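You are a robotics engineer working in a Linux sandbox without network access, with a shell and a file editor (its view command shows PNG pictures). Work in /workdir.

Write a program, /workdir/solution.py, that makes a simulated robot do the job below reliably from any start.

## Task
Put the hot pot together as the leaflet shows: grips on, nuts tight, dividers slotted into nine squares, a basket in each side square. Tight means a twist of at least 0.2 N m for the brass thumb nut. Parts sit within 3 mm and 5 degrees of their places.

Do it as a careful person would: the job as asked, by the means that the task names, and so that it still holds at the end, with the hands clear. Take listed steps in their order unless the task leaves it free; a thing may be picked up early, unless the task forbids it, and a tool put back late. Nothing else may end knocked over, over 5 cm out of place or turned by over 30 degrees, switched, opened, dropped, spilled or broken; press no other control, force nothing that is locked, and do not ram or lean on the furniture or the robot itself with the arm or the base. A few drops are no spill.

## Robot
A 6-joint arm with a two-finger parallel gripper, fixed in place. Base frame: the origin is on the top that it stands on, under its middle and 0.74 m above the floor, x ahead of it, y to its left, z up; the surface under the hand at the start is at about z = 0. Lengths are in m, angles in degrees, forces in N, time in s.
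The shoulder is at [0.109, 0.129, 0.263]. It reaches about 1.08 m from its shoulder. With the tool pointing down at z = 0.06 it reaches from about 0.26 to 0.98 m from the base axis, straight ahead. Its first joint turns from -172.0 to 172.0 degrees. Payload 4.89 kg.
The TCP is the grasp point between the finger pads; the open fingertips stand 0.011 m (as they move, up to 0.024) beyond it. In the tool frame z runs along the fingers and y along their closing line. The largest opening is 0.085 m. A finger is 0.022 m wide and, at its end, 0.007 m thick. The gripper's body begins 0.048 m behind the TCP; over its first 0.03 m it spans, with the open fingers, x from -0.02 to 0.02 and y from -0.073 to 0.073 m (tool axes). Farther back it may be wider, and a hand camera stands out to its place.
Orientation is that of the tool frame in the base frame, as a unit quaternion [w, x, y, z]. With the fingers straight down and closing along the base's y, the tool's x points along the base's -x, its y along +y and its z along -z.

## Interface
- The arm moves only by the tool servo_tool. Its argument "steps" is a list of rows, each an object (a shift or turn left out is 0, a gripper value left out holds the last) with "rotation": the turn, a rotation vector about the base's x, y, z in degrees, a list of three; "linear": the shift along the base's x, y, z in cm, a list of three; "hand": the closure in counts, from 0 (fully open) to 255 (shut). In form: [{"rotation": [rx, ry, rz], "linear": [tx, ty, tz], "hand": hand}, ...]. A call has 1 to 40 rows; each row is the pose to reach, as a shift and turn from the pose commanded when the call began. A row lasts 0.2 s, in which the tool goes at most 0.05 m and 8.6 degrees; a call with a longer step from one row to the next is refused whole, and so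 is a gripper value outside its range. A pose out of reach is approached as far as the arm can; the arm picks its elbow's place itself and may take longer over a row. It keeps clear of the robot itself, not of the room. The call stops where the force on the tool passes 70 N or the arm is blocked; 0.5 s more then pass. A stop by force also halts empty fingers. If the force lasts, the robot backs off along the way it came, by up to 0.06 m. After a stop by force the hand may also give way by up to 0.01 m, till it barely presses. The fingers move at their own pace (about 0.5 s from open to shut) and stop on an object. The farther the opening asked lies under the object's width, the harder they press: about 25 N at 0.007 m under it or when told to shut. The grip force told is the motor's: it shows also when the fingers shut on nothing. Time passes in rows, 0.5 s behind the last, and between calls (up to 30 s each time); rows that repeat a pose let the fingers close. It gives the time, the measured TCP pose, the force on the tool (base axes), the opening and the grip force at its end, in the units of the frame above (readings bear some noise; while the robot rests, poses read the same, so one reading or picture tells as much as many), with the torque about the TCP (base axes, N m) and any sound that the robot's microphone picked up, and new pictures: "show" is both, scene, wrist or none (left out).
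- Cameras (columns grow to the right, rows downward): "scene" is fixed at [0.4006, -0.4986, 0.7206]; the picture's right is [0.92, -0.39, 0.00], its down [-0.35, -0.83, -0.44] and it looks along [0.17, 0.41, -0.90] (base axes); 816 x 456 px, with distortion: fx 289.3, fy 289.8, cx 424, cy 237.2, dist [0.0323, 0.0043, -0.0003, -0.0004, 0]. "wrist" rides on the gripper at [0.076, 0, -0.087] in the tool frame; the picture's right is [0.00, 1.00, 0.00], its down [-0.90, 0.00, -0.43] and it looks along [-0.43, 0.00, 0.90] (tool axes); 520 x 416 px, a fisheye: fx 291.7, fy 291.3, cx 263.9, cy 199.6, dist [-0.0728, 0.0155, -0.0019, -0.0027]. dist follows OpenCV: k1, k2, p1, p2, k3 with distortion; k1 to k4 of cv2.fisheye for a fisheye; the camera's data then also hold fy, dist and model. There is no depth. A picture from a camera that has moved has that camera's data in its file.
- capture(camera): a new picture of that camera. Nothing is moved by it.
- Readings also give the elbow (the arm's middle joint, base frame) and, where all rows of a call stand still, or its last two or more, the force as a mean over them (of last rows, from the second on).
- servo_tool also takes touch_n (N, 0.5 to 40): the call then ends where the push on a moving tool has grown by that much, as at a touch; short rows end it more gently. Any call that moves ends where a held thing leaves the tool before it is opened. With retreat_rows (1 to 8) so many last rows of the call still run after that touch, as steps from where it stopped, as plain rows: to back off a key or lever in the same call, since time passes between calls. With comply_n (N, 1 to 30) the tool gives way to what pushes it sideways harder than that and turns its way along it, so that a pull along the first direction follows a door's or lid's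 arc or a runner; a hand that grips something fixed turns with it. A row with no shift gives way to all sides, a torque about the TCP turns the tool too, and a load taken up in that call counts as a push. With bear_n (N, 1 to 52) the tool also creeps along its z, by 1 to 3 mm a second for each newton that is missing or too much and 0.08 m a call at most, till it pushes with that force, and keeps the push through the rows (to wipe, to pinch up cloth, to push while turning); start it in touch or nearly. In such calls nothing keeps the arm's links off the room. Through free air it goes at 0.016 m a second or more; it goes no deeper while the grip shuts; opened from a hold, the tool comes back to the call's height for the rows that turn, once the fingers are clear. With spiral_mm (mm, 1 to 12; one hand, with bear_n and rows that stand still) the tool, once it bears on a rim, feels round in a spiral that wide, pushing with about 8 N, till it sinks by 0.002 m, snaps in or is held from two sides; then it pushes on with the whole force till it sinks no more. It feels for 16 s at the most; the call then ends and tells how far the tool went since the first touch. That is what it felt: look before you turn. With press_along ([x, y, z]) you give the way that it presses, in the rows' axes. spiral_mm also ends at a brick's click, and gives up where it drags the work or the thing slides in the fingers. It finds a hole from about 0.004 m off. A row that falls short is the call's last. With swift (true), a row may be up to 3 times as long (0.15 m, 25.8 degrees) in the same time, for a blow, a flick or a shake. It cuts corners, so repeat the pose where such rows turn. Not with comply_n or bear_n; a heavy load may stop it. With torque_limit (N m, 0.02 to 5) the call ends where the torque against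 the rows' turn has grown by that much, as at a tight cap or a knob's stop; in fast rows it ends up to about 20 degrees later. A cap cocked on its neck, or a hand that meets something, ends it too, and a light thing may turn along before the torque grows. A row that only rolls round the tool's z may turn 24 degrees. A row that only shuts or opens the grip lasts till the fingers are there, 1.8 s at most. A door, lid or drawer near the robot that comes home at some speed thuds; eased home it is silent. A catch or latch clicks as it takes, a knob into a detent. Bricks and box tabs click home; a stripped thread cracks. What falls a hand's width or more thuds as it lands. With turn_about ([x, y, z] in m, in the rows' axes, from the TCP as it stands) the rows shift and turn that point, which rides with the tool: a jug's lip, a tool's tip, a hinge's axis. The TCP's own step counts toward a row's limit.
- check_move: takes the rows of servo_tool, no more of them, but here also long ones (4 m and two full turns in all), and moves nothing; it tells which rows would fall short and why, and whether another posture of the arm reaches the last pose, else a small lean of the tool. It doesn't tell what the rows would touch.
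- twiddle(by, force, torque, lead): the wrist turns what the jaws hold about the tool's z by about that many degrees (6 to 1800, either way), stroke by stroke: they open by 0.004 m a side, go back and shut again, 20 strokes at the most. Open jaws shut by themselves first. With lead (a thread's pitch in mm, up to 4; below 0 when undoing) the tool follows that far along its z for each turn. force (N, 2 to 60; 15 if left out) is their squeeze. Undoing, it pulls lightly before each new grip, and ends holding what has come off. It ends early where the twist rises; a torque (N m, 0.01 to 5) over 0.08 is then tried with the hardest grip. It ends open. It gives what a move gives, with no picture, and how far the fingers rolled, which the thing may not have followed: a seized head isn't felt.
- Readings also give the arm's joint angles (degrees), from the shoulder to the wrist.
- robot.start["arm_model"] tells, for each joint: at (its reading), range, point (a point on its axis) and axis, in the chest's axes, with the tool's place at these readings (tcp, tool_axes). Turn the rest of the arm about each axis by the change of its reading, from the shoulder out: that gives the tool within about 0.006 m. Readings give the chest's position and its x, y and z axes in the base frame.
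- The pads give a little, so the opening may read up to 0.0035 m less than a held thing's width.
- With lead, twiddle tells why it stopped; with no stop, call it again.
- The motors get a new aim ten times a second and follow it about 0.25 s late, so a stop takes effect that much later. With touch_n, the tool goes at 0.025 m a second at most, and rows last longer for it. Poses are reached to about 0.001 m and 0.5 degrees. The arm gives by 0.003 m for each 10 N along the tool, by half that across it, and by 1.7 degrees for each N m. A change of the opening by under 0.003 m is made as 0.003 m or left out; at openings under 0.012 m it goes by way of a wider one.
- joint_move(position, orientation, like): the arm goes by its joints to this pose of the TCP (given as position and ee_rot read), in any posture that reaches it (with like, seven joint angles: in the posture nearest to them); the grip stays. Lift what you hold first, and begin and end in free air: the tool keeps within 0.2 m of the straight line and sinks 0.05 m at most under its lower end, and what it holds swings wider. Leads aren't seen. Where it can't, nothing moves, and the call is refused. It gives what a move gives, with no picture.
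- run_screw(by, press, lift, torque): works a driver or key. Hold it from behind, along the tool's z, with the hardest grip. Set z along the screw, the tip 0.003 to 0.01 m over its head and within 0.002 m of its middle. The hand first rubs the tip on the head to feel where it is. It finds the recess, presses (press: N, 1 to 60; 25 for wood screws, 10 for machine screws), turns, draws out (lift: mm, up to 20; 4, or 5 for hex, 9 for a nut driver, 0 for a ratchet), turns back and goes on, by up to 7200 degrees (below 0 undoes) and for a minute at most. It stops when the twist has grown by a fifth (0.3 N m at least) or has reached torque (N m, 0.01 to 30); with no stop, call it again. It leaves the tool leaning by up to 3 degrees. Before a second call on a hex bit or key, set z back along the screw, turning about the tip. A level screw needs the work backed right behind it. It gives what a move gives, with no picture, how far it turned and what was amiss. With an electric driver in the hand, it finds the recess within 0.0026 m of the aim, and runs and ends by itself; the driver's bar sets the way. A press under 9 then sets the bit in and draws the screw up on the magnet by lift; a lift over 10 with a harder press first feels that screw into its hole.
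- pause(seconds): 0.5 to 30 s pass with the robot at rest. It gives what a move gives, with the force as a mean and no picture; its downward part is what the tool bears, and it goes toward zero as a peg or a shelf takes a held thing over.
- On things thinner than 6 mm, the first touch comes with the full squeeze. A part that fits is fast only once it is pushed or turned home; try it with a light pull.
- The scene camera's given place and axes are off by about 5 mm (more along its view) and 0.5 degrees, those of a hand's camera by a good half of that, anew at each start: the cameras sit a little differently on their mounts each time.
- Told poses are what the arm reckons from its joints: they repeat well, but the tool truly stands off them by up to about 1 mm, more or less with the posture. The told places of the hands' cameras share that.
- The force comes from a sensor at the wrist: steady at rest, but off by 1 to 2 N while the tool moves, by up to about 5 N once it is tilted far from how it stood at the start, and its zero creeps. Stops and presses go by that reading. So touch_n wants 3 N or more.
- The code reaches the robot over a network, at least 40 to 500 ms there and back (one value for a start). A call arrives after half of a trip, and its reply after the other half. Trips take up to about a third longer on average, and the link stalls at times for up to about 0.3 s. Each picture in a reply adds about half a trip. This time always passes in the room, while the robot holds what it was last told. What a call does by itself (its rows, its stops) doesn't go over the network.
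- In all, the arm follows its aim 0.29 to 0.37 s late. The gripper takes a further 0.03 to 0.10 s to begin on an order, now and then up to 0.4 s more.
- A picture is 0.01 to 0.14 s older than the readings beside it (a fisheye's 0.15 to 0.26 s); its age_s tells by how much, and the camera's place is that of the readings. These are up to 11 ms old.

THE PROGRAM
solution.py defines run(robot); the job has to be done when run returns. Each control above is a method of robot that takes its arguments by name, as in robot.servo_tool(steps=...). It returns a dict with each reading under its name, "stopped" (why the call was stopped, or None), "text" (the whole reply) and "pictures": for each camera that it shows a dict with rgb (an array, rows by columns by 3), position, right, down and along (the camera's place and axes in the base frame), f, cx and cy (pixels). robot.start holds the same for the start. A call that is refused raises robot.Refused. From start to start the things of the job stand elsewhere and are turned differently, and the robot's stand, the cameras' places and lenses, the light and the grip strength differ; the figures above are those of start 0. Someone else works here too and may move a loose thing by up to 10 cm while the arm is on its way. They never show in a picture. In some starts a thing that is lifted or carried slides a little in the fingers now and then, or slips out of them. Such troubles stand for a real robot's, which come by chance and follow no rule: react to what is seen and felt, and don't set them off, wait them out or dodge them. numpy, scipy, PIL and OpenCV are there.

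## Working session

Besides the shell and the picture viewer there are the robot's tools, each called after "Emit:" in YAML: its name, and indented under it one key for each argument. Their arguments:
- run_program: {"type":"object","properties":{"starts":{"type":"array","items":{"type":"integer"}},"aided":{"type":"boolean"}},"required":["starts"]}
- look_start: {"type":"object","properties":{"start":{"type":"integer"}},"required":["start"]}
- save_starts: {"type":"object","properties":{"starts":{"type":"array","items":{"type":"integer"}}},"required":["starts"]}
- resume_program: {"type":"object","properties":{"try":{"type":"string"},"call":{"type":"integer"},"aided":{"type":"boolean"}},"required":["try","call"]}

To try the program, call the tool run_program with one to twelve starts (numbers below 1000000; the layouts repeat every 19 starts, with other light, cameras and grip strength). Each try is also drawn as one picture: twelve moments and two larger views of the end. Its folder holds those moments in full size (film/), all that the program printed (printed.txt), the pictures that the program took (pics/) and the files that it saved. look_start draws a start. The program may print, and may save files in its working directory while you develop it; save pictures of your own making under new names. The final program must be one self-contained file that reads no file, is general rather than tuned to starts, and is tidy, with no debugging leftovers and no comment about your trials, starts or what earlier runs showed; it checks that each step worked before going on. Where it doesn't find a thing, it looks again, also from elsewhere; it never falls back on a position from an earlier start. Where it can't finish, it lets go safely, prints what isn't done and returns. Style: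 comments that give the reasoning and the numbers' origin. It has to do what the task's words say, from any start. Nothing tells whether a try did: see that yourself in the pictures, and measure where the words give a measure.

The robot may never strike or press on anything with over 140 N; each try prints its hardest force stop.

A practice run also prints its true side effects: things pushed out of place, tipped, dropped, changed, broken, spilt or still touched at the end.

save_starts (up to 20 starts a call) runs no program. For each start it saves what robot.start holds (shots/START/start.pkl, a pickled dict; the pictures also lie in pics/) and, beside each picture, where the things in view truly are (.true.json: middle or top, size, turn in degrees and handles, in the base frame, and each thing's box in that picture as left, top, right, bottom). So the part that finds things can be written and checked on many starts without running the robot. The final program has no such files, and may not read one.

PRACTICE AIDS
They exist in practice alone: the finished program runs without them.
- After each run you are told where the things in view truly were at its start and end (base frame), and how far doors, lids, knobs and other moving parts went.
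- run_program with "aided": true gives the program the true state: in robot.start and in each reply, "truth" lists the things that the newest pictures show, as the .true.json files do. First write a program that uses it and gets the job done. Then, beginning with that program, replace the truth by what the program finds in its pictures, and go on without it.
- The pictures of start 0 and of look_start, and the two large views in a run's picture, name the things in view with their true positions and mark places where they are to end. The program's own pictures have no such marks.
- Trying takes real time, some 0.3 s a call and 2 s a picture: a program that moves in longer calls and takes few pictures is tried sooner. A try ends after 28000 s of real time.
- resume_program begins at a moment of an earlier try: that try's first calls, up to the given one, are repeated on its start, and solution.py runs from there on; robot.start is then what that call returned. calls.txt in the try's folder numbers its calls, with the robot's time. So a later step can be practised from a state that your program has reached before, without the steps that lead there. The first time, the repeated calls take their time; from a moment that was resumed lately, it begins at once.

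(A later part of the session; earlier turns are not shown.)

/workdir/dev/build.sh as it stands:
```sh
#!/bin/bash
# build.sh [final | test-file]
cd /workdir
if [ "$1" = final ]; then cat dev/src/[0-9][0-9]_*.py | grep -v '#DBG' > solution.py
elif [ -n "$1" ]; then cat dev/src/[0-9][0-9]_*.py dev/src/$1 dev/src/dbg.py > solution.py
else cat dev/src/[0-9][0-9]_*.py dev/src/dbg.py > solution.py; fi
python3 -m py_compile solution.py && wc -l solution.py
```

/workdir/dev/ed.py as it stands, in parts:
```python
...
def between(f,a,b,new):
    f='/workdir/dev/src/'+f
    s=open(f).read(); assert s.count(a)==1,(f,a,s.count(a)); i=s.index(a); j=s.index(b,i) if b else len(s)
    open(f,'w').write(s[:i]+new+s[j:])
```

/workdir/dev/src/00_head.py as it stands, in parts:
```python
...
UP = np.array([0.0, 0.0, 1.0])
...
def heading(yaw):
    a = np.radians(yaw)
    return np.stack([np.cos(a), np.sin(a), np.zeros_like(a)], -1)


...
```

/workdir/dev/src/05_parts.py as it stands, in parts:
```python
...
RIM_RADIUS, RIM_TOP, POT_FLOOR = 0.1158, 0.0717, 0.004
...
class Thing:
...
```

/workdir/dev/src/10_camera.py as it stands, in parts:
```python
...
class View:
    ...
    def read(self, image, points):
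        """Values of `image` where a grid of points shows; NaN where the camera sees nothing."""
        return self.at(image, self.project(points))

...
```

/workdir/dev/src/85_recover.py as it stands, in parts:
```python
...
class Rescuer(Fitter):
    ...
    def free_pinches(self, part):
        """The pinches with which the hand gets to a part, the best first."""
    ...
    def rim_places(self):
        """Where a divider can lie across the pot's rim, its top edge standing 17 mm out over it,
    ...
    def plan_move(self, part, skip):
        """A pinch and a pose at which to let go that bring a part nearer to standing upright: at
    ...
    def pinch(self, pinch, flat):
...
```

```bash
cd /workdir/dev; cat src/00_head.py src/05_parts.py src/20_world.py src/30_arm.py
```

```text
"""Puts the nine-square hot pot together in the leaflet's order.

Lengths are in metres, angles in degrees, all in the base frame unless said otherwise.
A tool pose is [x, y, z, yaw, pitch, roll]: the hand camera looks towards the heading `yaw` and
the jaws close across it; `pitch` leans the fingers from straight down towards that heading, and
`roll` leans them to its right.
"""
import collections
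import contextlib
import copy
import functools
import itertools
import math
import operator

import cv2
import numpy as np
from scipy import ndimage
from scipy.optimize import least_squares, minimize
from scipy.spatial.transform import Rotation

UP = np.array([0.0, 0.0, 1.0])


class Trouble(Exception):
    """A step did not go as it should; the message says what was seen or felt."""


class NoWay(Trouble):
    """A move was not begun, since the arm would not get there freely."""


class Stuck(NoWay):
    """A move ended short of its goal."""


class Astray(Trouble):
    """A part is not where or how it should be, but somewhere near `spot`."""

    def __init__(self, message, spot):
        super().__init__(message)
        self.spot = spot


class Dropped(Astray):
    """What the hand held has left it."""


def unit(v):
    return v / np.linalg.norm(v, axis=-1, keepdims=True)


def wrap(angle, period=360.0):
    return (angle + period / 2) % period - period / 2


def apart(a, b):
    return math.hypot(a[0] - b[0], a[1] - b[1])


def heading(yaw):
    a = np.radians(yaw)
    return np.stack([np.cos(a), np.sin(a), np.zeros_like(a)], -1)


def bearing(v):
    return np.degrees(np.arctan2(v[..., 1], v[..., 0]))


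def level_axes(yaw):
    return np.stack([heading(yaw), heading(yaw + 90.0), UP], -1)


def tool_axes(pose):
    """The tool's x, y and z as columns, for one pose or for many."""
    ahead, left = heading(pose[..., 3]), heading(pose[..., 3] + 90.0)
    pitch, roll = np.radians(pose[..., 4:5]), np.radians(pose[..., 5:6])
    down = ahead * np.sin(pitch) - UP * np.cos(pitch)
    return np.stack([-ahead * np.cos(pitch) - UP * np.sin(pitch), left * np.cos(roll) + down * np.sin(roll),
                     down * np.cos(roll) - left * np.sin(roll)], -1)


def make_pose(point, yaw, pitch=0.0, roll=0.0):
    return np.array([*point, yaw, pitch, roll], float)


def pose_of(point, axes):
    x, y, z = axes.T
    return make_pose(point, bearing(-x), *np.degrees([math.asin(-x[2]), math.atan2(-y[2], -z[2])]))


def shifted(pose, by):
    """A pose shifted by one vector, or by each of many."""
    return pose + np.concatenate([by, np.zeros_like(by)], -1)


def raised(pose, by):
    return shifted(pose, by * UP)


# ---------------------------------------------------------------------------------- the parts
# Sizes as measured in the hand camera's pictures. A thing's origin is the middle of its foot and
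# its x runs along its length; the pot's x runs through both lugs.

RIM_RADIUS, RIM_TOP, POT_FLOOR = 0.1158, 0.0717, 0.004
LUG_END, LUG_HALF_WIDTH, LUG_TOP = 0.160, 0.033, 0.058
STUD_X, STUD_TOP = 0.146, 0.084
GRIP_HALF, GRIP_HEIGHT, HOLE_PITCH = (0.040, 0.014), 0.014, 0.025
NUT_RADIUS, NUT_COLLAR, NUT_HEIGHT = 0.0125, 0.004, 0.014
NUT_TOP = LUG_TOP + GRIP_HEIGHT + NUT_HEIGHT   # once it is tight
DIVIDER_HALF, DIVIDER_HEIGHT, SLOT_X = 0.103, 0.058, 0.036
RACK_TOP, RACK_POSTS = 0.068, 0.028            # the tops of its dividers and of its posts
RACK_SLOTS = (-0.06, -0.02, 0.02, 0.06)
BASKET_RADIUS, BASKET_RIM = 0.027, 0.0514
KNOB_RADIUS, KNOB_FOOT, KNOB_TOP = 0.0076, 0.079, 0.111
SQUARE_X = 0.0737                              # midway between a divider and the pot's wall
LEAFLET_HALF, LEAFLET_TOP, LEAFLET_DEPTH = 0.21, 0.265, 0.195
LOOSE_KINDS, ROUND_KINDS = ("grip", "nut", "basket"), ("nut", "basket")


class Thing:
    def __init__(self, kind, place, axes):
        self.kind, self.place, self.axes = kind, np.array(place, float), axes

    @property
    def yaw(self):
        return bearing(self.axes[:, 1]) - 90.0

    @property
    def tilt(self):
        return math.degrees(math.acos(np.clip(self.axes[2, 2], -1.0, 1.0)))

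    @property
    def middle(self):
        return self.point([0.0, 0.0, MIDDLES[self.kind]])

    @property
    def skin(self):
        return self.point(SKINS[self.kind])

    def point(self, local):
        return self.place + np.asarray(local, float) @ self.axes.T

    def moved(self, change):
        """A copy shifted and turned (radians) along its own axes."""
        return Thing(self.kind, self.point(change[:3]),
                     self.axes @ Rotation.from_rotvec(change[3:6]).as_matrix())

    def nudged(self, change):
        """A copy shifted along its own axes and turned (radians) about its middle."""
        moved = self.moved(change)
        return centred(self.kind, self.middle + moved.place - self.place, moved.axes)

    def flipped(self):
        return self.nudged(np.array([0.0, 0.0, 0.0, math.pi, 0.0, 0.0]))


def upright(kind, place, yaw):
    return Thing(kind, place, level_axes(yaw))


def box(half_x, half_y, low, high):
    return np.array(list(itertools.product((-half_x, half_x), (-half_y, half_y), (low, high))))


def sheet(half_x, half_y, height):
    """Points about a centimetre apart on the two long sides of a box."""
    along, up = np.linspace(-half_x, half_x, round(200 * half_x) + 1), np.linspace(0, height, round(100 * height) + 1)
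    return np.array(list(itertools.product(along, {-half_y, half_y}, up)))


def rings(*levels):
    """Points round a turned body, given as (radius, height) pairs."""
    return np.vstack([radius * heading(np.arange(0.0, 360.0, 15.0)) + height * UP for radius, height in levels])


# The coloured body of each small part, as points of its convex hull.
BODIES = {"grip": box(*GRIP_HALF, 0.0, GRIP_HEIGHT),
          "nut": rings((0.007, 0.0), (NUT_RADIUS, NUT_COLLAR), (NUT_RADIUS, NUT_HEIGHT)),
          "basket": rings((0.005, KNOB_FOOT), (KNOB_RADIUS, KNOB_FOOT + 0.003),
                          (KNOB_RADIUS, KNOB_TOP - 0.006), (0.005, KNOB_TOP))}
CUP = rings((BASKET_RADIUS, 0.0), (BASKET_RADIUS, BASKET_RIM))

# Points all over each part, and the height of the middle about which it is turned over.
SKINS = {"grip": sheet(*GRIP_HALF, GRIP_HEIGHT), "nut": BODIES["nut"],
         "basket": np.vstack([BODIES["basket"], CUP, rings((BASKET_RADIUS, BASKET_RIM / 2))]),
         "divider": sheet(DIVIDER_HALF, 0.0, DIVIDER_HEIGHT)}
MIDDLES = {"grip": GRIP_HEIGHT / 2, "nut": (NUT_COLLAR + NUT_HEIGHT) / 2, "basket": (KNOB_FOOT + KNOB_TOP) / 2,
           "divider": DIVIDER_HEIGHT / 2}


def centred(kind, middle, axes):
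    return Thing(kind, middle - MIDDLES[kind] * axes[:, 2], axes)


# ---------------------------------------------------------------------------------- the room

# The arm's lengths, from the joint places in robot.start["arm_model"].
SHOULDER = np.array([0.06, 0.0, 0.263])        # on the first joint's axis
UPPER_ARM, FOREARM, WRIST_LINK, HAND_LENGTH = 0.425, 0.392, 0.100, 0.242
SIDE_OFFSET = 0.134                            # the hand stands this far left of the arm's plane
STRETCH = (0.160, 0.803)                       # shoulder to wrist, short of the elbow's limits
WRIST_TURN = 168.0                             # the last joint stops at 175


def finger_reach(opening):
    """How far the fingertips stand beyond the TCP: they swing on a 57 mm link, from 11 mm when
    open to 24 mm when shut."""
    return math.sqrt(0.05715 ** 2 - (opening / 2 - 0.0049) ** 2) - 0.033


def hand_balls(opening):
    """Balls (x, y, z, radius in the tool's axes) that cover the fingers, the body and the camera."""
    tip, half = finger_reach(opening) + 0.001, opening / 2
    finger = [(0.007, half + 0.0035, tip - 0.004, 0.0045), (-0.007, half + 0.0035, tip - 0.004, 0.0045),
              (0.0, half + 0.005, tip - 0.022, 0.012), (0.0, half + 0.015, tip - 0.048, 0.019),
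              (0.0, half / 2 + 0.038, tip - 0.072, 0.020), (0.0, 0.053, -0.070, 0.022)]
    body = [(0.0, 0.0, -0.072, 0.025), (0.0, 0.0, -0.115, 0.045), (0.0, 0.0, -0.170, 0.045),
            (0.082, 0.0, -0.090, 0.033), (0.055, 0.0, -0.115, 0.020), (-0.044, 0.0, -0.100, 0.036)]
    return np.array(finger + [(x, -y, z, r) for x, y, z, r in finger] + body)


def posture(poses):
    """For tool poses: how far each lies within reach (below 0: out of it), the first joint's
    angle, and balls that cover the arm's links with the elbow up."""
    axes = tool_axes(poses)
    hand, ahead = axes[..., 2], -axes[..., 0]
    wrist = poses[:, :3] - HAND_LENGTH * hand
    out = wrist - SHOULDER
    radius = np.maximum(np.hypot(out[:, 0], out[:, 1]), SIDE_OFFSET + 1e-6)
    swing = bearing(out) - np.degrees(np.arcsin(SIDE_OFFSET / radius))
    forward, left = heading(swing), heading(swing + 90.0)
    link = unit(np.cross(hand, left))
    knuckle = wrist - WRIST_LINK * link
    u, v = ((knuckle - SHOULDER) * forward).sum(1), knuckle[:, 2] - SHOULDER[2]
    stretch = np.hypot(u, v)
    roll = np.degrees(np.arctan2((np.cross(link, ahead) * hand).sum(1), (link * ahead).sum(1)))
    spare = np.min([stretch - STRETCH[0], STRETCH[1] - stretch, u - 0.03,
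                    (WRIST_TURN - np.abs(roll)) * 0.002], axis=0)

    cosine = (UPPER_ARM ** 2 + stretch ** 2 - FOREARM ** 2) / (2 * UPPER_ARM * stretch)
    rise = (np.arctan2(v, u) + np.arccos(np.clip(cosine, -1, 1)))[:, None]
    elbow = SHOULDER + UPPER_ARM * (np.cos(rise) * forward + np.sin(rise) * UP)
    forearm_end = knuckle - SIDE_OFFSET * left
    centres = [wrist, knuckle]
    centres += [elbow + t * (forearm_end - elbow) for t in np.linspace(0, 1, 7)]
    centres += [SHOULDER + t * (elbow - SHOULDER) + SIDE_OFFSET * left for t in np.linspace(0.2, 1, 5)]
    return spare, swing, np.stack(centres, 1)


# The radii of those balls: joint housings, and the thinner tubes between them.
LINK_RADII = np.array([0.055, 0.062, 0.062, *[0.048] * 5, *[0.062] * 6])


def block(centre, yaw, half_x, half_y, top, rounding=0.0, bottom=-1.0):
    """An upright obstacle: a rectangle grown by `rounding`, from `bottom` up to `top`."""
    return [centre[0], centre[1], yaw, half_x, half_y, top, rounding, bottom]


STAND = [block((0.02, -0.04), 0.0, 0.135, 0.17, 0.10),     # the plate that the robot stands on
         block((-0.08, -0.165), 0.0, 0.0, 0.0, 1.2, 0.035)]    # and the pole on its corner
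COLUMN = [block(SHOULDER, 0.0, 0.0, 0.0, 0.34, 0.085)]     # the robot's own foot


def blocks_of(thing):
    place, yaw = thing.place, thing.yaw
    if thing.kind == "leaflet":
        steps = [(0.165 * k / 10, LEAFLET_TOP * (k + 1) / 10) for k in range(10)]      # a tent, as a stair
        return [block(thing.point([(front + LEAFLET_DEPTH) / 2, 0, 0]), yaw, (LEAFLET_DEPTH - front) / 2,
                      LEAFLET_HALF + 0.01, top) for front, top in steps]
    if thing.kind == "wall":
        return [block(thing.point([1.0, 0, 0]), yaw, 1.01, 3.0, 3.0)]                  # with 1 cm to spare
    if thing.kind.startswith("pot"):
        return [block(place, yaw, 0.0, 0.0, RIM_TOP, RIM_RADIUS)] + [
            block(thing.point([x, 0, 0]), yaw, *GRIP_HALF[::-1], NUT_TOP) for x in (STUD_X, -STUD_X)]
    foot = place[2]
    shapes = {"rack": [(0.0, 0.0, RACK_TOP, 0.125)],
              "divider": [(DIVIDER_HALF, 0.001, foot + DIVIDER_HEIGHT, 0.0)],
              "grip": [(*GRIP_HALF, foot + GRIP_HEIGHT, 0.0, foot)],
              "nut": [(0.0, 0.0, foot + NUT_HEIGHT, NUT_RADIUS, foot)],
              "basket": [(0.0, 0.0, foot + BASKET_RIM, BASKET_RADIUS), (0.0, 0.0, foot + KNOB_TOP, KNOB_RADIUS)]}
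    return [block(place, yaw, *shape) for shape in shapes[thing.kind]]


def details_of(thing):
    """The bare pot and the bare rack piece by piece, for reaching into them."""
    def both(x, y, *shape):
        return [block(thing.point([side * x, y, 0.0]), thing.yaw, *shape) for side in (1, -1)]

    if thing.kind == "rack":
        posts = [b for y in RACK_SLOTS for b in both(0.06, y, 0.008, 0.009, RACK_POSTS)]
        return [block(thing.place, thing.yaw, 0.07, 0.08, RACK_TOP - DIVIDER_HEIGHT), *posts]
    wall = [block(thing.point((RIM_RADIUS - 0.0035) * heading(turn)), thing.yaw + turn, 0.0033, 0.01, RIM_TOP)
            for turn in np.arange(0.0, 360.0, 10.0)]
    guides = [b for y in (SLOT_X, -SLOT_X) for b in both(0.098, y, 0.007, 0.004, 0.06)]
    lugs = both(LUG_END - 0.023, 0.0, 0.023, LUG_HALF_WIDTH, LUG_TOP, 0.0, LUG_TOP - 0.004)
    studs = both(STUD_X, 0.0, 0.0, 0.0, STUD_TOP, 0.003, LUG_TOP)
    return [block(thing.place, 0.0, 0.0, 0.0, POT_FLOOR, 0.11), *wall, *guides, *lugs, *studs]


def block_round(part):
    """One obstacle round a part that lies any way up."""
    axis = part.axes[:, 2 if part.kind == "basket" else 0]
    axes = level_axes(bearing(axis))
    low, high = (part.skin @ axes).min(0), (part.skin @ axes).max(0)
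    return block(axes @ (low + high) / 2, bearing(axis), *(high - low)[:2] / 2, high[2])


def load_balls(held):
    """Balls that cover a held thing, whose place and axes are given in the tool's."""
    local = {"grip": [(x, 0.0, 0.014, 0.015) for x in (-0.028, 0.0, 0.028)],
             "nut": [(0.0, 0.0, 0.013, 0.014)],
             "basket": [(0.0, 0.0, 0.026, 0.032)],
             "divider": [(x, 0.0, z, 0.016) for x in np.linspace(-0.09, 0.09, 7) for z in (0.015, 0.043)]}[held.kind]
    return np.array([[*held.point(ball[:3]), ball[3]] for ball in local])


def distance(points, blocks):
    """From each point to the nearest block; below 0 inside one."""
    x, y, yaw, half_x, half_y, top, rounding, bottom = np.array(blocks).T
    dx, dy = points[..., :1] - x, points[..., 1:2] - y
    c, s = np.cos(np.radians(yaw)), np.sin(np.radians(yaw))
    u, v = np.abs(dx * c + dy * s) - half_x, np.abs(dy * c - dx * s) - half_y
    flat = np.hypot(np.maximum(u, 0), np.maximum(v, 0)) + np.minimum(np.maximum(u, v), 0) - rounding
    over = np.maximum(points[..., 2:] - top, bottom - points[..., 2:])
    return (np.hypot(np.maximum(flat, 0), np.maximum(over, 0))
            + np.minimum(np.maximum(flat, over), 0)).min(-1)


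def clearance(poses, balls, blocks, overreach=0.0):
    """For each pose, the least gap from the hand (with its load) and the arm to the obstacles,
    the shoulder's own housing among them; a pose out of reach gets -1."""
    spare, swing, links = posture(poses)
    centres = poses[:, None, :3] + np.einsum("nij,mj->nmi", tool_axes(poses), balls[:, :3])
    housing = np.linalg.norm(centres - SHOULDER - SIDE_OFFSET * heading(swing + 90.0)[:, None], axis=-1) - 0.10
    hand = np.minimum(distance(centres, blocks + STAND + COLUMN), housing) - balls[:, 3]
    arm = np.minimum(distance(links, blocks + STAND), links[..., 2]) - LINK_RADII
    # The fingertips are meant to come down to the table, the rest of the hand is not.
    table = np.where(balls[:, 2] < -0.015, centres[..., 2] - balls[:, 3], np.inf)
    return np.where(spare < -overreach, -1.0, np.min([hand.min(1), arm.min(1), table.min(1)], axis=0))


# ---------------------------------------------------------------------------------- moving

# Openings that the jaws reach at these closure counts, as the gripper reads them.
JAW_OPENINGS = [0.0, 0.0099, 0.0211, 0.0320, 0.0419, 0.0640, 0.0851]
JAW_COUNTS = [255, 224, 192, 160, 128, 64, 0]
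ROW_SHIFT, ROW_TURN = 0.042, 7.0               # a row may go 0.05 m and 8.6 degrees


def to_polar(pose):
    """[radius, bearing, z, yaw from the arm's plane, pitch, roll] about the first joint. Paths that
    are straight in these terms neither cut through the base nor wind the wrist past its stop."""
    out = pose[:3] - SHOULDER
    swing = posture(pose[None])[1][0]
    yaw = swing + wrap(pose[3] - swing)
    return np.array([math.hypot(out[0], out[1]), bearing(out), pose[2], yaw - bearing(out), *pose[4:]])


def from_polar(polar):
    flat = SHOULDER + polar[:, :1] * heading(polar[:, 1])
    return np.column_stack([flat[:, :2], polar[:, 2], polar[:, 3] + polar[:, 1], polar[:, 4:]])


def in_rows(dense):
    """Picks rows from a densely sampled path, starting and ending gently."""
    turns = Rotation.from_matrix(tool_axes(dense))
    cost = np.maximum(np.linalg.norm(np.diff(dense[:, :3], axis=0), axis=1) / ROW_SHIFT,
                      np.degrees((turns[1:] * turns[:-1].inv()).magnitude()) / ROW_TURN)
    along = np.concatenate([[0.0], np.cumsum(cost + 1e-9)])
    count = math.ceil(along[-1]) + 2
    pace = np.minimum(1.0, 0.4 * np.minimum(np.arange(count) + 1, count - np.arange(count)))
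    at = np.cumsum(pace) / pace.sum() * along[-1]
    return np.column_stack([np.interp(at, along, column) for column in dense.T])


def polar_path(corners):
    legs = [from_polar(np.linspace(a, b, 30)) for a, b in zip(corners, corners[1:])]
    return in_rows(np.vstack(legs))


def above(polar, height):
    """A polar pose raised to `height`, and drawn in as far as the arm's reach then calls for."""
    if polar[2] >= height:
        return polar
    options = np.array([[polar[0] - inward, polar[1], height, *polar[3:]] for inward in np.arange(0.0, 0.1, 0.01)])
    return options[np.argmax(posture(from_polar(options))[0] > 0.002)]


def is_free(rows, start, balls, blocks, margin):
    """Whether these rows keep `margin` off everything. From a start that is closer than that to
    something, they have to lead steadily out. In passing, the arm may use a little of the reach
    that is kept in reserve."""
    poses = np.vstack([start, rows, (rows[1:] + rows[:-1]) / 2])
    gaps = clearance(poses, balls, blocks, overreach=0.004)
    leaving = max(gaps[0], -0.05) - 0.002 + 0.1 * np.linalg.norm(poses[:, :3] - start[:3], axis=1)
    return (gaps >= np.minimum(margin, leaving))[1:].all()


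def route(start, goal, balls, blocks, lowest):
    """Rows that go up to at least `lowest`, across and down, 15 mm off everything or at need 6 mm
    (or as far off as the ends are); or None. Where no plain arc will do, the arm swings before or
    after it changes its reach, or turns the hand at mid reach, if need be well ahead of the pole."""
    ends = clearance(np.array([start, goal]), balls, blocks)
    if ends[1] < 0:
        return None
    a, b = to_polar(start), to_polar(goal)
    half, ahead = (a + b) / 2, np.array([1.0, 0.7, 1.0, 1.0, 1.0, 1.0])
    detours = ([], [(a[0], half)], [(b[0], half)], *([(radius, a), (radius, b)] for radius in (0.55, 0.75, 0.42)),
               [(a[0], (a + half) / 2), (0.55, half), (0.55, b)], [(b[0] - 0.1, b)],
               [(0.75, a * ahead), (0.75, b * ahead)])
    for margin, detour, height in itertools.product((0.015, 0.006), detours, lowest + np.array([0.0, 0.05, 0.12, 0.2])):
        over_a, over_b = above(a, height), above(b, height)
        level = max(over_a[2], over_b[2])
        rows = polar_path([a, over_a, *([radius, c[1], level, *c[3:]] for radius, c in detour), over_b, b])
        if is_free(rows, start, balls, blocks, np.clip(ends.min() - 0.002, 0.0, margin)):
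            return rows
    return None


class Arm:
    """The robot's controls in terms of absolute poses."""

    def __init__(self, robot):
        self.robot = robot
        self.mount = np.zeros(6)
        self.bias = np.zeros(3)
        self.sightings = []
        self.take(robot.start)

    def take(self, reading):
        """Keeps a reading. Rows count from the last commanded pose, which is taken to be the
        measured one; so each move also works off the small error that the last one left."""
        self.reading = reading
        w, x, y, z = reading["ee_rot"]
        self.point = np.array(reading["position"], float) - self.bias
        self.axes = Rotation.from_quat([x, y, z, w]).as_matrix()
        self.opening = reading["opening"]
        return reading

    @property
    def pose(self):
        return pose_of(self.point, self.axes)

    @property
    def holds(self):
        """Whether the jaws press on something; the thinnest thing, a divider, reads about 1.5 mm."""
        return self.reading["grip_force"] > 3.0 and self.opening > 0.0007

    def rows_to(self, poses):
        turns = Rotation.from_matrix(tool_axes(poses) @ self.axes.T)
        return [{"linear": ((pose[:3] - self.point) * 100).tolist(), "rotation": turn.tolist()}
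                for pose, turn in zip(poses, turns.as_rotvec(degrees=True))]

    def call(self, control, **arguments):
        """Works one of the robot's controls; returns why it was stopped, if it was."""
        try:
            return self.take(getattr(self.robot, control)(**arguments))["stopped"] or ""
        except self.robot.Refused as refusal:
            raise Trouble(f"{control} was refused: {refusal}") from refusal

    def servo(self, rows, **options):
        held = self.holds and "hand" not in rows[0]
        stop = self.call("servo_tool", steps=rows, **options)
        if "left the tool" in stop or (held and not self.holds):
            raise Dropped("it slipped out of the fingers", self.point)
        return stop

    def follow(self, poses, **options):
        """Runs through the poses and comes to rest; tells whether a touch that was asked for ended
        that. From anything else that stops it, the arm draws back the way it came."""
        most = 22 if np.ptp(poses[:, 3]) > 90 else 39      # a call stays under half a turn
        for part in np.array_split(poses, math.ceil(len(poses) / most)):
            path, rows = np.vstack([self.pose, part]), self.rows_to(part)
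            stop = self.servo(rows + rows[-1:], **options)
            if "force" in stop and "touch_n" in options:
                return True
            if stop:
                here = np.argmin([np.abs(self.offset_to(pose) * [1, 1, 1, 0.005, 0.005, 0.005]).sum() for pose in path])
                self.servo(self.rows_to(self.line_to(path[max(0, here - 2)])))
            if stop or "out of reach" in self.reading["text"]:
                raise Stuck(f"a move ended early: {stop or 'out of reach'}")
        return False

    def offset_to(self, goal):
        offset = goal - self.pose
        offset[3] = wrap(offset[3])
        return offset

    def line_to(self, goal):
        return in_rows(self.pose + np.linspace(0, self.offset_to(goal), 10))

    def straight(self, goal):
        self.follow(self.line_to(goal))

    def settle_on(self, goal):
        """Each move ends up to 1 mm and 0.5 degrees off, so it is repeated for a better end."""
        for _ in range(4):
            offset = self.offset_to(goal)
            if np.abs(offset[:3]).max() < 0.00025 and np.abs(offset[3:]).max() < 0.15:
                break
            self.straight(goal)

    def feel(self, goal, force, pace=0.002):
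        """A slow straight move (`pace` a row, as a stop takes effect 0.3 s late) that ends at a
        touch; tells whether it did."""
        offset = self.offset_to(goal)
        count = min(39, math.ceil(np.linalg.norm(offset[:3]) / pace + 0.1))
        return self.follow(self.pose + np.linspace(0, offset, count + 1)[1:], touch_n=force)

    def jaws(self, *openings):
        counts = np.interp([*openings, openings[-1], openings[-1]], JAW_OPENINGS, JAW_COUNTS)
        self.servo([{"hand": float(count)} for count in counts])

    def shut_on(self, width, over):
        """Shuts the jaws and tells whether they stop on a thing this wide, or up to `over` wider.
        From wide open the fingertips swing down fast, and could ram the table. So on a wide thing
        they go in the gripper's smallest steps, to 7 mm under its width, which gives the full squeeze."""
        self.jaws(*np.arange(width - 0.007, self.opening - 0.003, 0.0035)[::-1] if width > 0.04 else [0.0])
        note('shut', width, self.opening, self.reading['grip_force'], self.pose, self.reading['ft_force'])  #DBG
        return self.holds and -min(0.004, width / 2) < self.opening - width < over

    def look(self):
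        """A picture from the hand, after a rest longer than the picture's age."""
        self.servo([{}] * 2, show="wrist")
        view = View(self.reading["pictures"]["wrist"], self.opening, self.mount)
        self.sightings.append((view.told_axes, self.reading["position"] - view.told_place))
        return view

    def find_bias(self):
        """The told places of the tool and of its camera disagree by up to a millimetre, the same
        way all over the table. Pictures taken all ways round tell that from the fixed step
        between the two; from here on the tool is read in the camera's terms."""
        design = np.vstack([np.hstack([axes, np.eye(3)[:, :2]]) for axes, _ in self.sightings])
        steps = np.concatenate([step for _, step in self.sightings])
        self.bias[:2] = np.linalg.lstsq(design, steps, rcond=None)[0][3:]
        self.take(self.reading)
```

```bash
cd /workdir/dev; cat src/60_cell.py src/90_job.py src/t7.py src/dbg.py; cat mc.py
```

```text
# ---------------------------------------------------------------------------------- the bench

CAMERA = np.array([0.076, 0.0, -0.087])        # the hand camera in the tool's axes
OVER_ALL = 0.40                                # a TCP height that clears even the leaflet
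OVER_PARTS = KNOB_TOP + 0.02                   # what travels lower may meet a basket that was moved
TURNS = np.array([0, 20, -20, 45, -45, 90, -90, 135, -135, 180])    # to try, the smallest first


class Bench:
    """What is known of the things on the table, and moving and looking among them."""

    def __init__(self, robot):
        self.robot = robot
        self.arm = Arm(robot)
        self.pot = self.rack = None
        self.room = []             # the leaflet and the wall behind it
        self.overview = []         # the first pictures of the table
        self.parts = []            # grips, nuts and baskets that stand on the table
        self.racked = []           # the dividers in the rack
        self.filled = []           # the pot's seats that have their parts
        self.lost = None           # a spot near which a part has gone astray
        self.stray = None          # that part, any way up, once it has been seen
        self.dragged = np.zeros(3)  # how far the rack was pulled from its place
        self.held = None           # in the tool's axes

    def fitted(self, *kinds):
        return [seat.on(self.pot)[0] for seat in self.filled if seat.kind in kinds]

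    def blocks(self, but=()):
        things = [self.pot, self.rack, *self.room, *self.parts, *self.fitted("basket")]
        return ([b for thing in things if thing and thing not in but for b in blocks_of(thing)]
                + ([block_round(self.stray)] if self.stray and self.stray not in but else []))

    def details(self):
        """The same obstacles, but with the pot and the rack piece by piece, and without the stray."""
        things = [*self.room, *self.parts, *self.racked, *self.fitted(*SKINS)]
        return ([b for thing in things for b in blocks_of(thing)]
                + [b for thing in (self.pot, self.rack) if thing for b in details_of(thing)])

    def balls(self):
        hand = hand_balls(self.arm.opening)
        return np.vstack([hand, load_balls(self.held)]) if self.held else hand

    def way(self, start, goal, balls):
        hang = max((balls[:, 3] - balls[:, :3] @ tool_axes(pose)[2]).max() for pose in (start, goal))
        return route(start, goal, balls, self.blocks(), OVER_PARTS + hang)

    def travel(self, goals):
        """Goes to the first of these poses that the arm can get to; returns its index."""
        goals, balls, stops = np.array(goals), self.balls(), 0
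        for index in np.flatnonzero(clearance(goals, balls, self.blocks()) > 0.002):
            rows = self.way(self.arm.pose, goals[index], balls)
            if rows is None:
                continue
            try:
                self.arm.follow(rows)
                return index
            except Stuck as stuck:
                note('STUCK', stuck)  #DBG
                stops += 1
                if stops > 1 or "out of reach" not in str(stuck):
                    raise
        raise NoWay("the arm has no free way there")

    def look_at(self, target, away, yaws=None, tilts=(0, 15, 30, 45), high=10.0):
        """A picture of a point from `away`, with the first of these tilts and yaws that the arm
        can get to. The camera looks 25 degrees ahead of the fingers, which hide the picture's
        lower half; so the target is put `high` degrees above the picture's middle."""
        goals = []
        for tilt, yaw in itertools.product(tilts, self.arm.pose[3] + TURNS if yaws is None else yaws):
            pose = make_pose(target, yaw, tilt + high - 25.0)
            sight = heading(yaw) * math.sin(math.radians(tilt)) - UP * math.cos(math.radians(tilt))
            goals.append(shifted(pose, -away * sight - tool_axes(pose) @ CAMERA))
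        self.travel(goals)
        return self.arm.look()

    def look_round(self, point):
        """Four pictures from above a point, which show the table to about 0.55 m round it."""
        swing = posture(make_pose(point, 0.0)[None])[1][0]
        views = []
        for turn in (-135, -45, 45, 135):
            with contextlib.suppress(NoWay):
                self.travel([make_pose(point, swing + turn)])
                views.append(self.arm.look())
        return views or [self.arm.look()]

    def rise(self):
        """Goes up from the start pose. Far round to its right, the arm also has to swing forward
        to get its elbow past the pole."""
        start = to_polar(self.arm.pose)
        for swing in range(0, 45, 5):
            rows = polar_path([start, above(start + [0, swing, 0, 0, 0, 0], OVER_ALL)])
            if is_free(rows, self.arm.pose, self.balls(), [], 0.015):
                self.arm.follow(rows)
                return

    def survey(self):
        """Finds the pot, the leaflet and the parts, and the true mount of the hand camera."""
        self.rise()
        self.arm.jaws(0.085)
        views = self.find_pot()
        self.see_room(views)

        # Pictures from two heights tell the camera's shift on its mount from its tilt, and those
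        # with the pot far to one side tell its roll. As told, the camera is 3 mm off, and the
        # grips' holes have 0.6 mm of play. The room to stand aside is along the leaflet.
        facing = self.room[0].yaw if self.room else bearing(self.pot.place)
        stations = [(turn, side) for turn, sides in ((0, (-1, 0, 1)), (180, (1, 0, -1))) for side in sides]
        for turn, side in stations:
            spot = self.pot.point([0, 0, 0.06]) + 0.2 * side * heading(facing + 90.0)
            with contextlib.suppress(NoWay):           # the other stations will do
                views.append(self.look_at(spot, 0.28, facing + turn + TURNS, (15, 0, 30)))
        self.pot, share, self.arm.mount = fit(views, self.pot, ON_TABLE, (12, 6, 3, 2), calibrate=True)
        note('calib', self.pot, share, self.arm.mount[:3] * 1e3, np.degrees(self.arm.mount[3:]), *self.room)  #DBG
        self.arm.find_bias()
        note('bias', self.arm.bias * 1e3)  #DBG
        if share < 0.45:
            raise Trouble("the pot's outline does not fit the pictures")
        self.overview = views
        self.see_room(views)
        self.update_parts(views, self.pot.place, 0.62)

    def see_room(self, views):
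        for _, place, yaw in spot_leaflets(views, self.pot.place)[:1]:
            leaflet = upright("leaflet", place, yaw)
            self.room = [leaflet, spot_wall(views, leaflet)]

    def find_pot(self):
        """From above, a pot scores about 0.75 and other things about 0.3; from afar they are closer.
        The arm only moves over a sure one, or else over the best that it saw from where it started."""
        room = (SHOULDER, 0.9)
        found = spot_pots([View(self.robot.capture(camera="scene")["pictures"]["scene"])], *room)
        if not found or found[0][0] < 0.55:
            found = sorted(found + spot_pots(self.look_round(self.arm.point), *room), key=lambda f: -f[0])
        for _, place, _ in found[:4]:
            views = self.look_round(place + OVER_ALL * UP)
            for score, place, yaw in spot_pots(views, place, 0.35)[:1]:
                note('pot', score, found[0][0])  #DBG
                if score > 0.45:
                    self.pot = upright("pot", place, yaw)
                    return views
        raise Trouble("the pot was not found")

    def update_parts(self, views, centre, half):
        """Takes over what these pictures show within `half` of a point, and forgets things that
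        they ought to show there but do not."""
        def in_sight(thing):
            top = thing.point([0, 0, PATCHES[thing.kind][1]])[None, None]
            return apart(thing.place, centre) < half - 0.01 and any(
                np.isfinite(view.read(view.rgb[..., 0], top)).all() for view in views)

        fixed = [b for thing in (self.pot, *self.room) for b in blocks_of(thing)]
        if not self.rack or apart(self.rack.place, centre) < half:
            # Its dividers hide much of the rack, so its colour gives its place only within 4 cm.
            for _, place, _ in spot_parts(views, "rack", centre, half, fixed)[:1]:
                if not self.rack or apart(place, self.rack.place) > 0.05:
                    self.rack = upright("rack", place, self.rack.yaw if self.rack else 0.0)
        if self.rack:
            fixed.append(block(self.rack.place, 0.0, 0.0, 0.0, RACK_TOP, 0.1))
        for kind in LOOSE_KINDS:
            elsewhere = [part.point(BODIES[kind]) for part in (*self.fitted(kind), self.stray) if part and part.kind == kind]
            found = spot_parts([view.without(elsewhere) for view in views], kind, centre, half, fixed)
            note('spot', kind, [(round(s, 2), *p[:2].round(3).tolist(), int(y)) for s, p, y in found])  #DBG
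            seen = [upright(kind, place, yaw) for _, place, yaw in found]
            self.parts = seen + [part for part in self.parts if part.kind != kind or not (
                in_sight(part) or any(apart(part.place, other.place) < 0.025 for other in seen))]
        note('rack', self.rack)  #DBG

    def table_pieces(self):
        """Spots round the pot from which, together, the whole table within reach shows."""
        spots = [self.pot.point(radius * heading(turn + 45 * radius))
                 for radius, turn in itertools.product((0.25, 0.5), range(0, 360, 45))]
        blocks = STAND + [b for thing in self.room for b in blocks_of(thing)]
        return [spot for spot in spots if distance(spot, blocks) > 0.03 and apart(spot, SHOULDER) < 1.05]

    def search(self, found):
        """Looks over the table, piece by piece, till `found()` holds; tells whether it does."""
        for spot in self.table_pieces():
            if found():
                break
            with contextlib.suppress(NoWay):           # the other pieces overlap this one
                self.update_parts([self.look_at(spot, 0.38)], spot, 0.25)
        return found()


# ---------------------------------------------------------------------------------- the job

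ANY_TURN = range(0, 360, 15)
SEATS = ([Seat("grip", [side * STUD_X, 0.0, LUG_TOP], (90, -90)) for side in (1, -1)]
         + [Seat("nut", [side * STUD_X, 0.0, NUT_REST], ANY_TURN) for side in (1, -1)]
         + [Seat("divider", [0.0, side * SLOT_X, POT_FLOOR], (0, 180), slots_up=True) for side in (1, -1)]
         + [Seat("divider", [side * SLOT_X, 0.0, POT_FLOOR], (90, -90)) for side in (1, -1)]
         + [Seat("basket", SQUARE_X * heading(turn) + POT_FLOOR * UP, ANY_TURN) for turn in (0.0, 90.0, 180.0, 270.0)])


MOST_SETBACKS, MOST_STEPS = 8, 24              # on the way to one seat


class Job(Rescuer):
    def open_seats(self):
        """The empty seats of the leaflet's first step that is not done."""
        empty = [seat for seat in SEATS if seat not in self.filled]
        return [seat for seat in empty if (seat.kind, seat.slots_up) == (empty[0].kind, empty[0].slots_up)]

    def finish(self, seat):
        self.stray = None
        if seat.kind == "nut":
            self.tighten(seat)
        self.filled.append(seat)
        self.lost = None
        self.pot.kind = POT_KINDS[len(self.fitted("grip"))]

    def fill(self, seat):
        if not self.held:
            self.arm.jaws(0.085)
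            self.look_into_pot(self.arm.pose[3], self.arm.pose[3] + 180.0)
            if seat.kind == "divider":
                self.fetch_divider(seat.slots_up, seat.on(self.pot))
            else:
                self.fetch_part(seat.kind, seat.on(self.pot))
        self.put(seat)
        self.lost = self.pot.point(seat.place)         # till it is known to sit
        self.let_go()
        if not self.sits(seat, self.arm.look):
            raise Trouble(f"the {seat.kind} does not sit in its place")
        self.finish(seat)

    def inspect(self):
        """Only the baskets stand loose in the finished pot, so they are checked once more."""
        self.arm.jaws(0.085)
        self.look_into_pot(self.arm.pose[3], self.arm.pose[3] + 180.0)
        for seat in [seat for seat in self.filled if seat.kind == "basket"]:
            knob = seat.on(self.pot)[0].middle
            if not self.sits(seat, functools.partial(self.look_at, knob, 0.2)):
                self.filled.remove(seat)
                raise Astray("a basket has left its place", knob)

    def mend(self, trouble):
        """Frees the hand after a setback. A part that would not go in is set down, to be taken anew."""
        if isinstance(trouble, Astray):
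            self.lost = trouble.spot
        if self.held and not isinstance(trouble, Dropped):
            self.put_aside()
            self.move_on()
        else:
            self.back_off()

    def work(self):
        trouble, steps, setbacks = None, collections.Counter(), collections.Counter()
        while True:
            seats, stage = self.open_seats(), len(self.filled)
            steps[stage] += 1
            if steps[stage] > MOST_STEPS or setbacks[stage] > MOST_SETBACKS:
                raise Trouble("too many setbacks")
            note('==', seats[0].kind if seats else 'inspect', bool(trouble), self.lost)  #DBG
            try:
                if trouble:
                    self.mend(trouble)
                elif not seats:
                    return self.inspect()
                elif self.lost is None:
                    self.fill(seats[0])
                elif seat := self.recover(seats):
                    self.finish(seat)
                trouble = None
            except Trouble as setback:
                print(f"Setback: {setback}")
                note('TROUBLE', setback)  #DBG
                trouble = setback
                setbacks[stage] += 1
                if isinstance(setback, Dropped):
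                    self.held = None

    def leave(self):
        """Sets down what is still held, on a free spot or else right below, and takes the hand clear."""
        with contextlib.suppress(Trouble):
            if self.held:
                self.put_aside()
        with contextlib.suppress(Trouble):
            while self.held and not self.arm.feel(raised(self.arm.pose, -0.1), 4.0, pace=0.004):
                pass
        with contextlib.suppress(Trouble):
            self.back_off()


def run(robot):
    job = Job(robot)
    try:
        job.survey()
        job.work()
    except Trouble as trouble:
        job.leave()
        missing = [seat.kind for seat in SEATS if seat not in job.filled]
        print(f"Stopped: {trouble}. Not done: {', '.join(missing) or 'the last check'}.")

PLAN = {'grip': 1, 'nut': 4, 'divider': 0.0, 'basket': 0.0}
def cycle(j, drops, finish, rng):
    """drops: how often to drop the part for the next seat; finish: really put it in at the end"""
    stage = len(j.filled); left = [drops]; trouble = None; steps = setbacks = 0; t0 = None
    def plan(kind):
        if not left[0]: return None
        left[0] -= 1
        seat = j.open_seats()[0]
        return rng.uniform(0.06, 0.13 + apart(j.arm.point, j.pot.point(seat.place)))
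    def done(how):
        nonlocal t0, steps, setbacks
        if t0 is not None: print('RESULT', seats[0].kind, how, 'call', t0[0], 'steps', steps, 'setbacks', setbacks, 'time %.0f' % (_ROBOT['clock'] - t0[1])); note('RESULT', how)
        t0 = None; steps = setbacks = 0
    while len(j.filled) == stage:
        seats = j.open_seats(); steps += 1
        if steps > MOST_STEPS or setbacks > 5:
            done('FAILED'); j.leave(); j.lost = j.stray = None; return False
        note('==', seats[0].kind, bool(trouble), j.lost)
        try:
            if trouble: j.mend(trouble)
            elif j.lost is None:
                if not finish and not left[0]: done('ok'); return True
                _INJ['plan'] = plan
                try: j.fill(seats[0])
                finally: _INJ['plan'] = _INJ['left'] = None
            elif seat := j.recover(seats): j.finish(seat)
            trouble = None
        except Trouble as s:
            note('TROUBLE', s); trouble = s; setbacks += 1
            if isinstance(s, Dropped):
                j.held = None
                if getattr(s, 'injected', False): done('ok'); t0 = (_ROBOT['n'], _ROBOT['clock'])
    done('ok'); return True

def run(robot):
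    j = Job(robot); j.survey()
    rng = np.random.default_rng(int(abs(j.arm.mount[0]) * 1e9))
    for kind, seats in (('grip', SEATS[:2]), ('nut', SEATS[2:4])):
        if PLAN[kind]: cycle(j, PLAN[kind], False, rng)
        j.filled += [s for s in seats if s not in j.filled]
    if PLAN['divider'] or PLAN['basket']:
        for seat in SEATS[4:12 if PLAN['basket'] else 8]:
            if not cycle(j, int(rng.random() < PLAN[seat.kind]), True, rng): break

_LOG = open('log.txt', 'w')
_ROBOT = {'n': 0, 'clock': 0}
def _fmt(x):
    if isinstance(x, Thing):
        return f"{x.kind}[{x.place[0]*1e3:.1f},{x.place[1]*1e3:.1f},{x.place[2]*1e3:.1f} yaw {x.yaw:.2f} tilt {np.degrees(x.axes[2,0]):.1f},{np.degrees(x.axes[2,1]):.1f}]"
    if isinstance(x, (float, np.floating)): return f"{x:.4g}"
    if isinstance(x, np.ndarray): return np.array2string(x, precision=4 if np.abs(x).max(initial=0) < 1.5 else 2, suppress_small=True, max_line_width=300)
    if isinstance(x, (list, tuple)): return '(' + ' '.join(_fmt(y) for y in x) + ')'
    return str(x)
def note(*a):
    _LOG.write(f"[{_ROBOT['n']} {_ROBOT['clock']}] " + ' '.join(_fmt(x) for x in a) + '\n'); _LOG.flush()
class _Spy:
    def __init__(s, r): s._r = r; s.start = r.start; s.Refused = r.Refused; s.calls = []
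    def __getattr__(s, name):
        f = getattr(s._r, name)
        def g(**kw):
            r = f(**kw); _ROBOT['n'] += 1; _ROBOT['clock'] = r.get('clock', _ROBOT['clock'])
            s.calls.append((_ROBOT['n'], name, kw, {k: ({c: {a: b for a, b in p.items() if a != 'rgb'} for c, p in v.items()} if k == 'pictures' else v) for k, v in r.items()}))
            if r.get('stopped'): note('  STOP', name, r['stopped'].replace('the force on the tool changed by as much as was asked','touch').split('; the commanded')[0], r.get('position'), r.get('ft_force'), r.get('opening'))
            snd = [l for l in r['text'].split('\n') if 'sound' in l or 'heard' in l]
            if snd: note('  SOUND', snd)
            return r
        return g
_run = run
def run(robot):
    import pickle, time
    spy = _Spy(robot); t = time.process_time()
    try: _run(spy)
    finally:
        note('cpu', time.process_time() - t); pickle.dump(spy.calls, open('calls.pkl', 'wb'))

# practice only: let go of the load part way, to try the recovery
_INJ = {'left': None, 'plan': None, 'count': 0}
_close_on, _let_go = Picker.close_on, Fitter.let_go
def _close(s, grasp):
    _close_on(s, grasp)
    if _INJ['plan'] and grasp.thing.place[2] < 0.05:
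        _INJ['left'] = _INJ['plan'](grasp.thing.kind)
        if _INJ['left'] is not None: note('ARMED', grasp.thing.kind, _INJ['left'])
Picker.close_on = _close
_servo = Arm.servo
def _servo_inj(s, rows, **o):
    if _INJ['left'] is not None and ('touch_n' in o or 'hand' in rows[0]): _INJ['left'] = None
    if _INJ['left'] is not None and 'linear' in rows[0]:
        p = np.array([[0, 0, 0]] + [r['linear'] for r in rows]) / 100
        d = np.cumsum(np.linalg.norm(np.diff(p, axis=0), axis=1))
        if d[-1] > _INJ['left']:
            k = min(int(np.argmax(d > _INJ['left'])) + 1, len(rows) - 1); _INJ['left'] = None
            rows = [dict(r) for r in rows[:k + 2]]
            for r in rows[k:]: r['hand'] = float(np.interp(min(0.085, s.opening + 0.025), JAW_OPENINGS, JAW_COUNTS))
            with contextlib.suppress(Dropped): _servo(s, rows, **o)
            _servo(s, [{'hand': 255.0}] * 3)
            note('INJECTED', s.point)
            e = Dropped("it slipped out of the fingers", s.point); e.injected = True
            raise e
        _INJ['left'] -= d[-1]
    return _servo(s, rows, **o)
Arm.servo = _servo_inj

_measure = Rescuer.seat_under
def _dump(s, part, seats):
    import pickle
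    T = lambda t: t and (t.kind, t.place.copy(), t.axes.copy())
    pickle.dump(dict(pot=T(s.pot), rack=T(s.rack), stray=T(s.stray), part=T(part), room=[T(t) for t in s.room], parts=[T(t) for t in s.parts],
        racked=[T(t) for t in s.racked], filled=[SEATS.index(x) for x in s.filled], bias=s.arm.bias, misses=s.misses, n=len(s.overview)), open('state%d.pkl' % _ROBOT['n'], 'wb'))
    return _measure(s, part, seats)
Rescuer.seat_under = _dump
"""Monte-Carlo of the recovery planner: mc.py kind from to"""
__name__='x'
exec(open('/workdir/dev/plan.py').read()); exec(open('/workdir/dev/runlib.py').read().split('\n',1)[1])
OV={}
def overview(k):
    if k not in OV:
        d=[x for x in sorted(glob.glob('/workdir/runs/*_start*')) if int(x.split('start')[-1])%19==k and int(os.path.basename(x)[:3]) in (18,19,20,21,24)][-1]
        r=Run(os.path.basename(d)); OV.clear(); OV[k]=[r.view(n) for n in list(r.png)[:10]]
    return OV[k]
def rest(j,kind,xy,axes):
    part=centred(kind,np.array([*xy,0.2]),axes); low=part.skin[:,2].min()
    B=j.details()+TABLE+STAND
    for z in (0.0,POT_FLOOR,0.010,0.062):
        p=Thing(kind,part.place+(z+0.0003-low)*UP,axes)
        if z==0.062 and not(kind=='basket' and apart(p.middle,j.pot.place)<0.07): continue
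        if distance(p.skin,B).min()>0 and (z==0 or distance(p.skin-0.001*UP,B).min()<0.004): return p
def case(kind,seed):
    rng=np.random.default_rng(seed); k=(seed//6)%19; j=layout(k); j.overview=overview(k)
    first={'grip':0,'nut':2,'divider':4,'basket':8}[kind]; n=first+rng.integers(0,2 if first<4 else 4)
    j.filled=list(SEATS[:n])
    for s in j.filled+[SEATS[n]]:
        l=j.racked if s.kind=='divider' else [p for p in j.parts if p.kind==s.kind]
        src=l[rng.integers(len(l))]; (j.racked if s.kind=='divider' else j.parts).remove(src)
    while True:
        xy=(src.place+rng.uniform(0,1)*(j.pot.point(SEATS[n].place)-src.place))[:2]+rng.normal(0,0.06,2)
        lies={'grip':[(0,0),(0,90),(0,180)],'nut':[(0,0),(0,180),(0,180),(0,90)],'basket':[(0,0),(0,90),(0,90),(0,103)],'divider':[(0,90),(0,-90)]}[kind]
        axes=Rotation.from_euler('ZYX',[rng.uniform(0,360),*lies[rng.integers(len(lies))]],degrees=True).as_matrix()
        p=rest(j,kind,xy,axes)
        if p is None or apart(p.middle,SHOULDER)>1.0: continue
        plan,table=j.table_round(p.middle,0.02,0.03)
        if table.max()>0.1 or apart(p.middle,j.pot.place)<0.2 or apart(p.middle,j.rack.place)<0.2: break
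    j.arm.pose=make_pose([*j.pot.place[:2],0.3],bearing(j.pot.place))
    return j,p,k
def snap(p):
    ax=p.axes; i=np.argmax(np.abs(ax[2])*([1,1,2] if p.kind=='grip' else 1)) if p.kind not in ROUND_KINDS else None
    if i is None: v=ax[:,2]*np.sign(ax[2,2]) if abs(ax[2,2])>0.7 else unit(UP-ax[2,2]*ax[:,2])
    else: v=ax[:,i]*np.sign(ax[2,i])
    R=Rotation.align_vectors([UP],[v])[0].as_matrix(); q=centred(p.kind,p.middle,R@ax)
    if p.skin[:,2].min()<0.03: q.place[2]-=q.skin[:,2].min()
    return q
def chain(j,p):
    log=[]; seats=j.open_seats()
    for _ in range(6):
        j.stray=p; j.held=None; j.arm.jaws(0.085); kind=p.kind
        y=bearing(p.axes[:,0]); y+=90*round(wrap(j.arm.pose[3]-y)/90)
        nv=len(j.look_around(p.middle,0.2 if kind in('grip','nut') else 0.26,(40,25,10,55),y)); log.append(f'v{nv}')
        if nv<2: return 'VIEWS',log
        if kind=='grip' and p.tilt>90: p=p.flipped()
        if kind=='divider' and not seats[0].slots_up: pass
        if j.stands_ready(p,seats): return 'ok',log
        flat=j.lies_flat(p)
        def drag():
            for o,pose,sh in itertools.islice(j.drags(p),6):
                with contextlib.suppress(NoWay):
                    j.arm.jaws(o); j.travel([raised(backed(pose,0.03),l) for l in (0.05,0.075,0.1,0.13)]); j.arm.pose=from_polar(above(to_polar(backed(shifted(pose,sh[-1]),0.03)),pose[2]+0.1)[None])[0]
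                    log.append('drag'); return Thing(kind,p.place+sh[-1],p.axes)
        if flat and j.room_round(p)<0.012 and (q:=drag()): p=q; continue
        plan=j.plan_move(p,0)
        if not plan:
            if q:=drag(): p=q; continue
            return 'NOPLAN',log
        pinch,goal=plan; log.append('L%.0f>%.0f'%(lean_of(tool_axes(pinch.pose)),lean_of(tool_axes(goal))))
        j.arm.jaws(pinch.opening); j.travel([raised(backed(pinch.pose,0.03),l) for l in (0.05,0.075,0.1,0.13)]); log.append('in')
        j.arm.jaws(pinch.width); j.arm.straight(raised(pinch.pose,0.09)); j.held=pinch.held; j.width=pinch.width; j.stray=None
        j.travel([raised(goal,l) for l in (0.05,0.075,0.1)]); j.arm.straight(goal); p=snap(j.load(j.held))
        if kind=='divider' and p.tilt<5: return 'ok',log
        j.arm.pose=from_polar(above(to_polar(backed(goal,0.03)),goal[2]+0.1)[None])[0]
    return 'LOOP',log
def where(j,p):
    m=p.middle; return 'tilt %.0f z %.0f pot %.0f leaf %.0f rack %.0f stand %.0f R %.2f b %.0f part %.0f'%(p.tilt,m[2]*1e3,apart(m,j.pot.place)*1e3,distance(m,blocks_of(j.room[0]))*1e3,apart(m,j.rack.place)*1e3,distance(m,STAND)*1e3,apart(m,SHOULDER),bearing(m-SHOULDER),1e3*min([apart(m,q.place) for q in j.parts]+[9]))
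if len(sys.argv)>3:
    kind=sys.argv[1]; good=0; t=time.time()
    for seed in range(int(sys.argv[2]),int(sys.argv[3])):
        j,p,k=case(kind,seed); w=where(j,p)
        try: res,log=chain(j,p)
        except (Trouble,AssertionError) as e:
            import traceback; res,log=str(e)[:32],[f.name for f in traceback.extract_tb(sys.exc_info()[2])][2:4]+[f.lineno for f in traceback.extract_tb(sys.exc_info()[2])][1:2]+['moved' if j.stray is not p else '']
        if res=='ok': good+=1
        else: print(kind,seed,k,w,res,*log,flush=True)
    print(kind,'good',good,round(time.time()-t))
```

```bash
cd /workdir/dev; cat ed.py; python3 - <<'E'
exec(open('ed.py').read())
between('85_recover.py','    def rim_places(self):','    def plan_move(', '''    def rim_places(self):
        """Where a divider can lie across the pot's rim, either face up, with its top edge standing
        17 mm out over it, so that the hand can take it by its faces and stand it up. Those that
        the hand gets at in the most ways come first."""
        rated = []
        for turn in (90, -90, 105, -105, 75, -75, 120, -120, 60, -60):     # clear of the nuts
            out = heading(self.pot.yaw + turn)
            pair = [Thing("divider", self.pot.place + 0.075 * out + (RIM_TOP + 0.001) * UP,
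                          np.column_stack([side * np.cross(UP, out), side * UP, out])) for side in (1, -1)]
            ways = sum(pinch.held.axes[2, 2] < -0.7 for pinch in self.free_pinches(pair[0]))
            if ways:
                rated.append((min(ways, 12), pair))
        return [place for _, pair in sorted(rated, key=lambda entry: -entry[0]) for place in pair]

''')
E
sed -n '/def rim_places/,/def plan_move/p' src/85_recover.py; ./build.sh; export OMP_NUM_THREADS=1; (timeout 560 python3 mc.py divider 0 20 > /tmp/mc1.txt 2>&1 &); timeout 560 python3 mc.py divider 20 40 > /tmp/mc2.txt 2>&1; sleep 5; cat /tmp/mc1.txt /tmp/mc2.txt
```

```text
def sub(f,a,b):
    f='/workdir/dev/src/'+f
    s=open(f).read(); assert s.count(a)==1,(f,a,s.count(a)); open(f,'w').write(s.replace(a,b))
def between(f,a,b,new):
    f='/workdir/dev/src/'+f
    s=open(f).read(); assert s.count(a)==1,(f,a,s.count(a)); i=s.index(a); j=s.index(b,i) if b else len(s)
    open(f,'w').write(s[:i]+new+s[j:])
    def rim_places(self):
        """Where a divider can lie across the pot's rim, either face up, with its top edge standing
        17 mm out over it, so that the hand can take it by its faces and stand it up. Those that
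        the hand gets at in the most ways come first."""
        rated = []
        for turn in (90, -90, 105, -105, 75, -75, 120, -120, 60, -60):     # clear of the nuts
            out = heading(self.pot.yaw + turn)
            pair = [Thing("divider", self.pot.place + 0.075 * out + (RIM_TOP + 0.001) * UP,
                          np.column_stack([side * np.cross(UP, out), side * UP, out])) for side in (1, -1)]
            ways = sum(pinch.held.axes[2, 2] < -0.7 for pinch in self.free_pinches(pair[0]))
            if ways:
                rated.append((min(ways, 12), pair))
        return [place for _, pair in sorted(rated, key=lambda entry: -entry[0]) for place in pair]

    def plan_move(self, part, skip):
2578 solution.py
divider 1 0 tilt 90 z 0 pot 155 leaf 103 rack 240 stand 584 R 0.76 b -31 part 307 NOPLAN v4
divider 2 0 tilt 90 z 10 pot 454 leaf 397 rack 139 stand 854 R 0.96 b -10 part 439 NOPLAN v4
divider good 18 166
divider 20 3 tilt 90 z 0 pot 164 leaf 224 rack 175 stand 155 R 0.38 b -62 part 407 NOPLAN v4
divider 25 4 tilt 90 z 0 pot 169 leaf 127 rack 206 stand 274 R 0.48 b -46 part 419 NOPLAN v4
divider good 18 237
```

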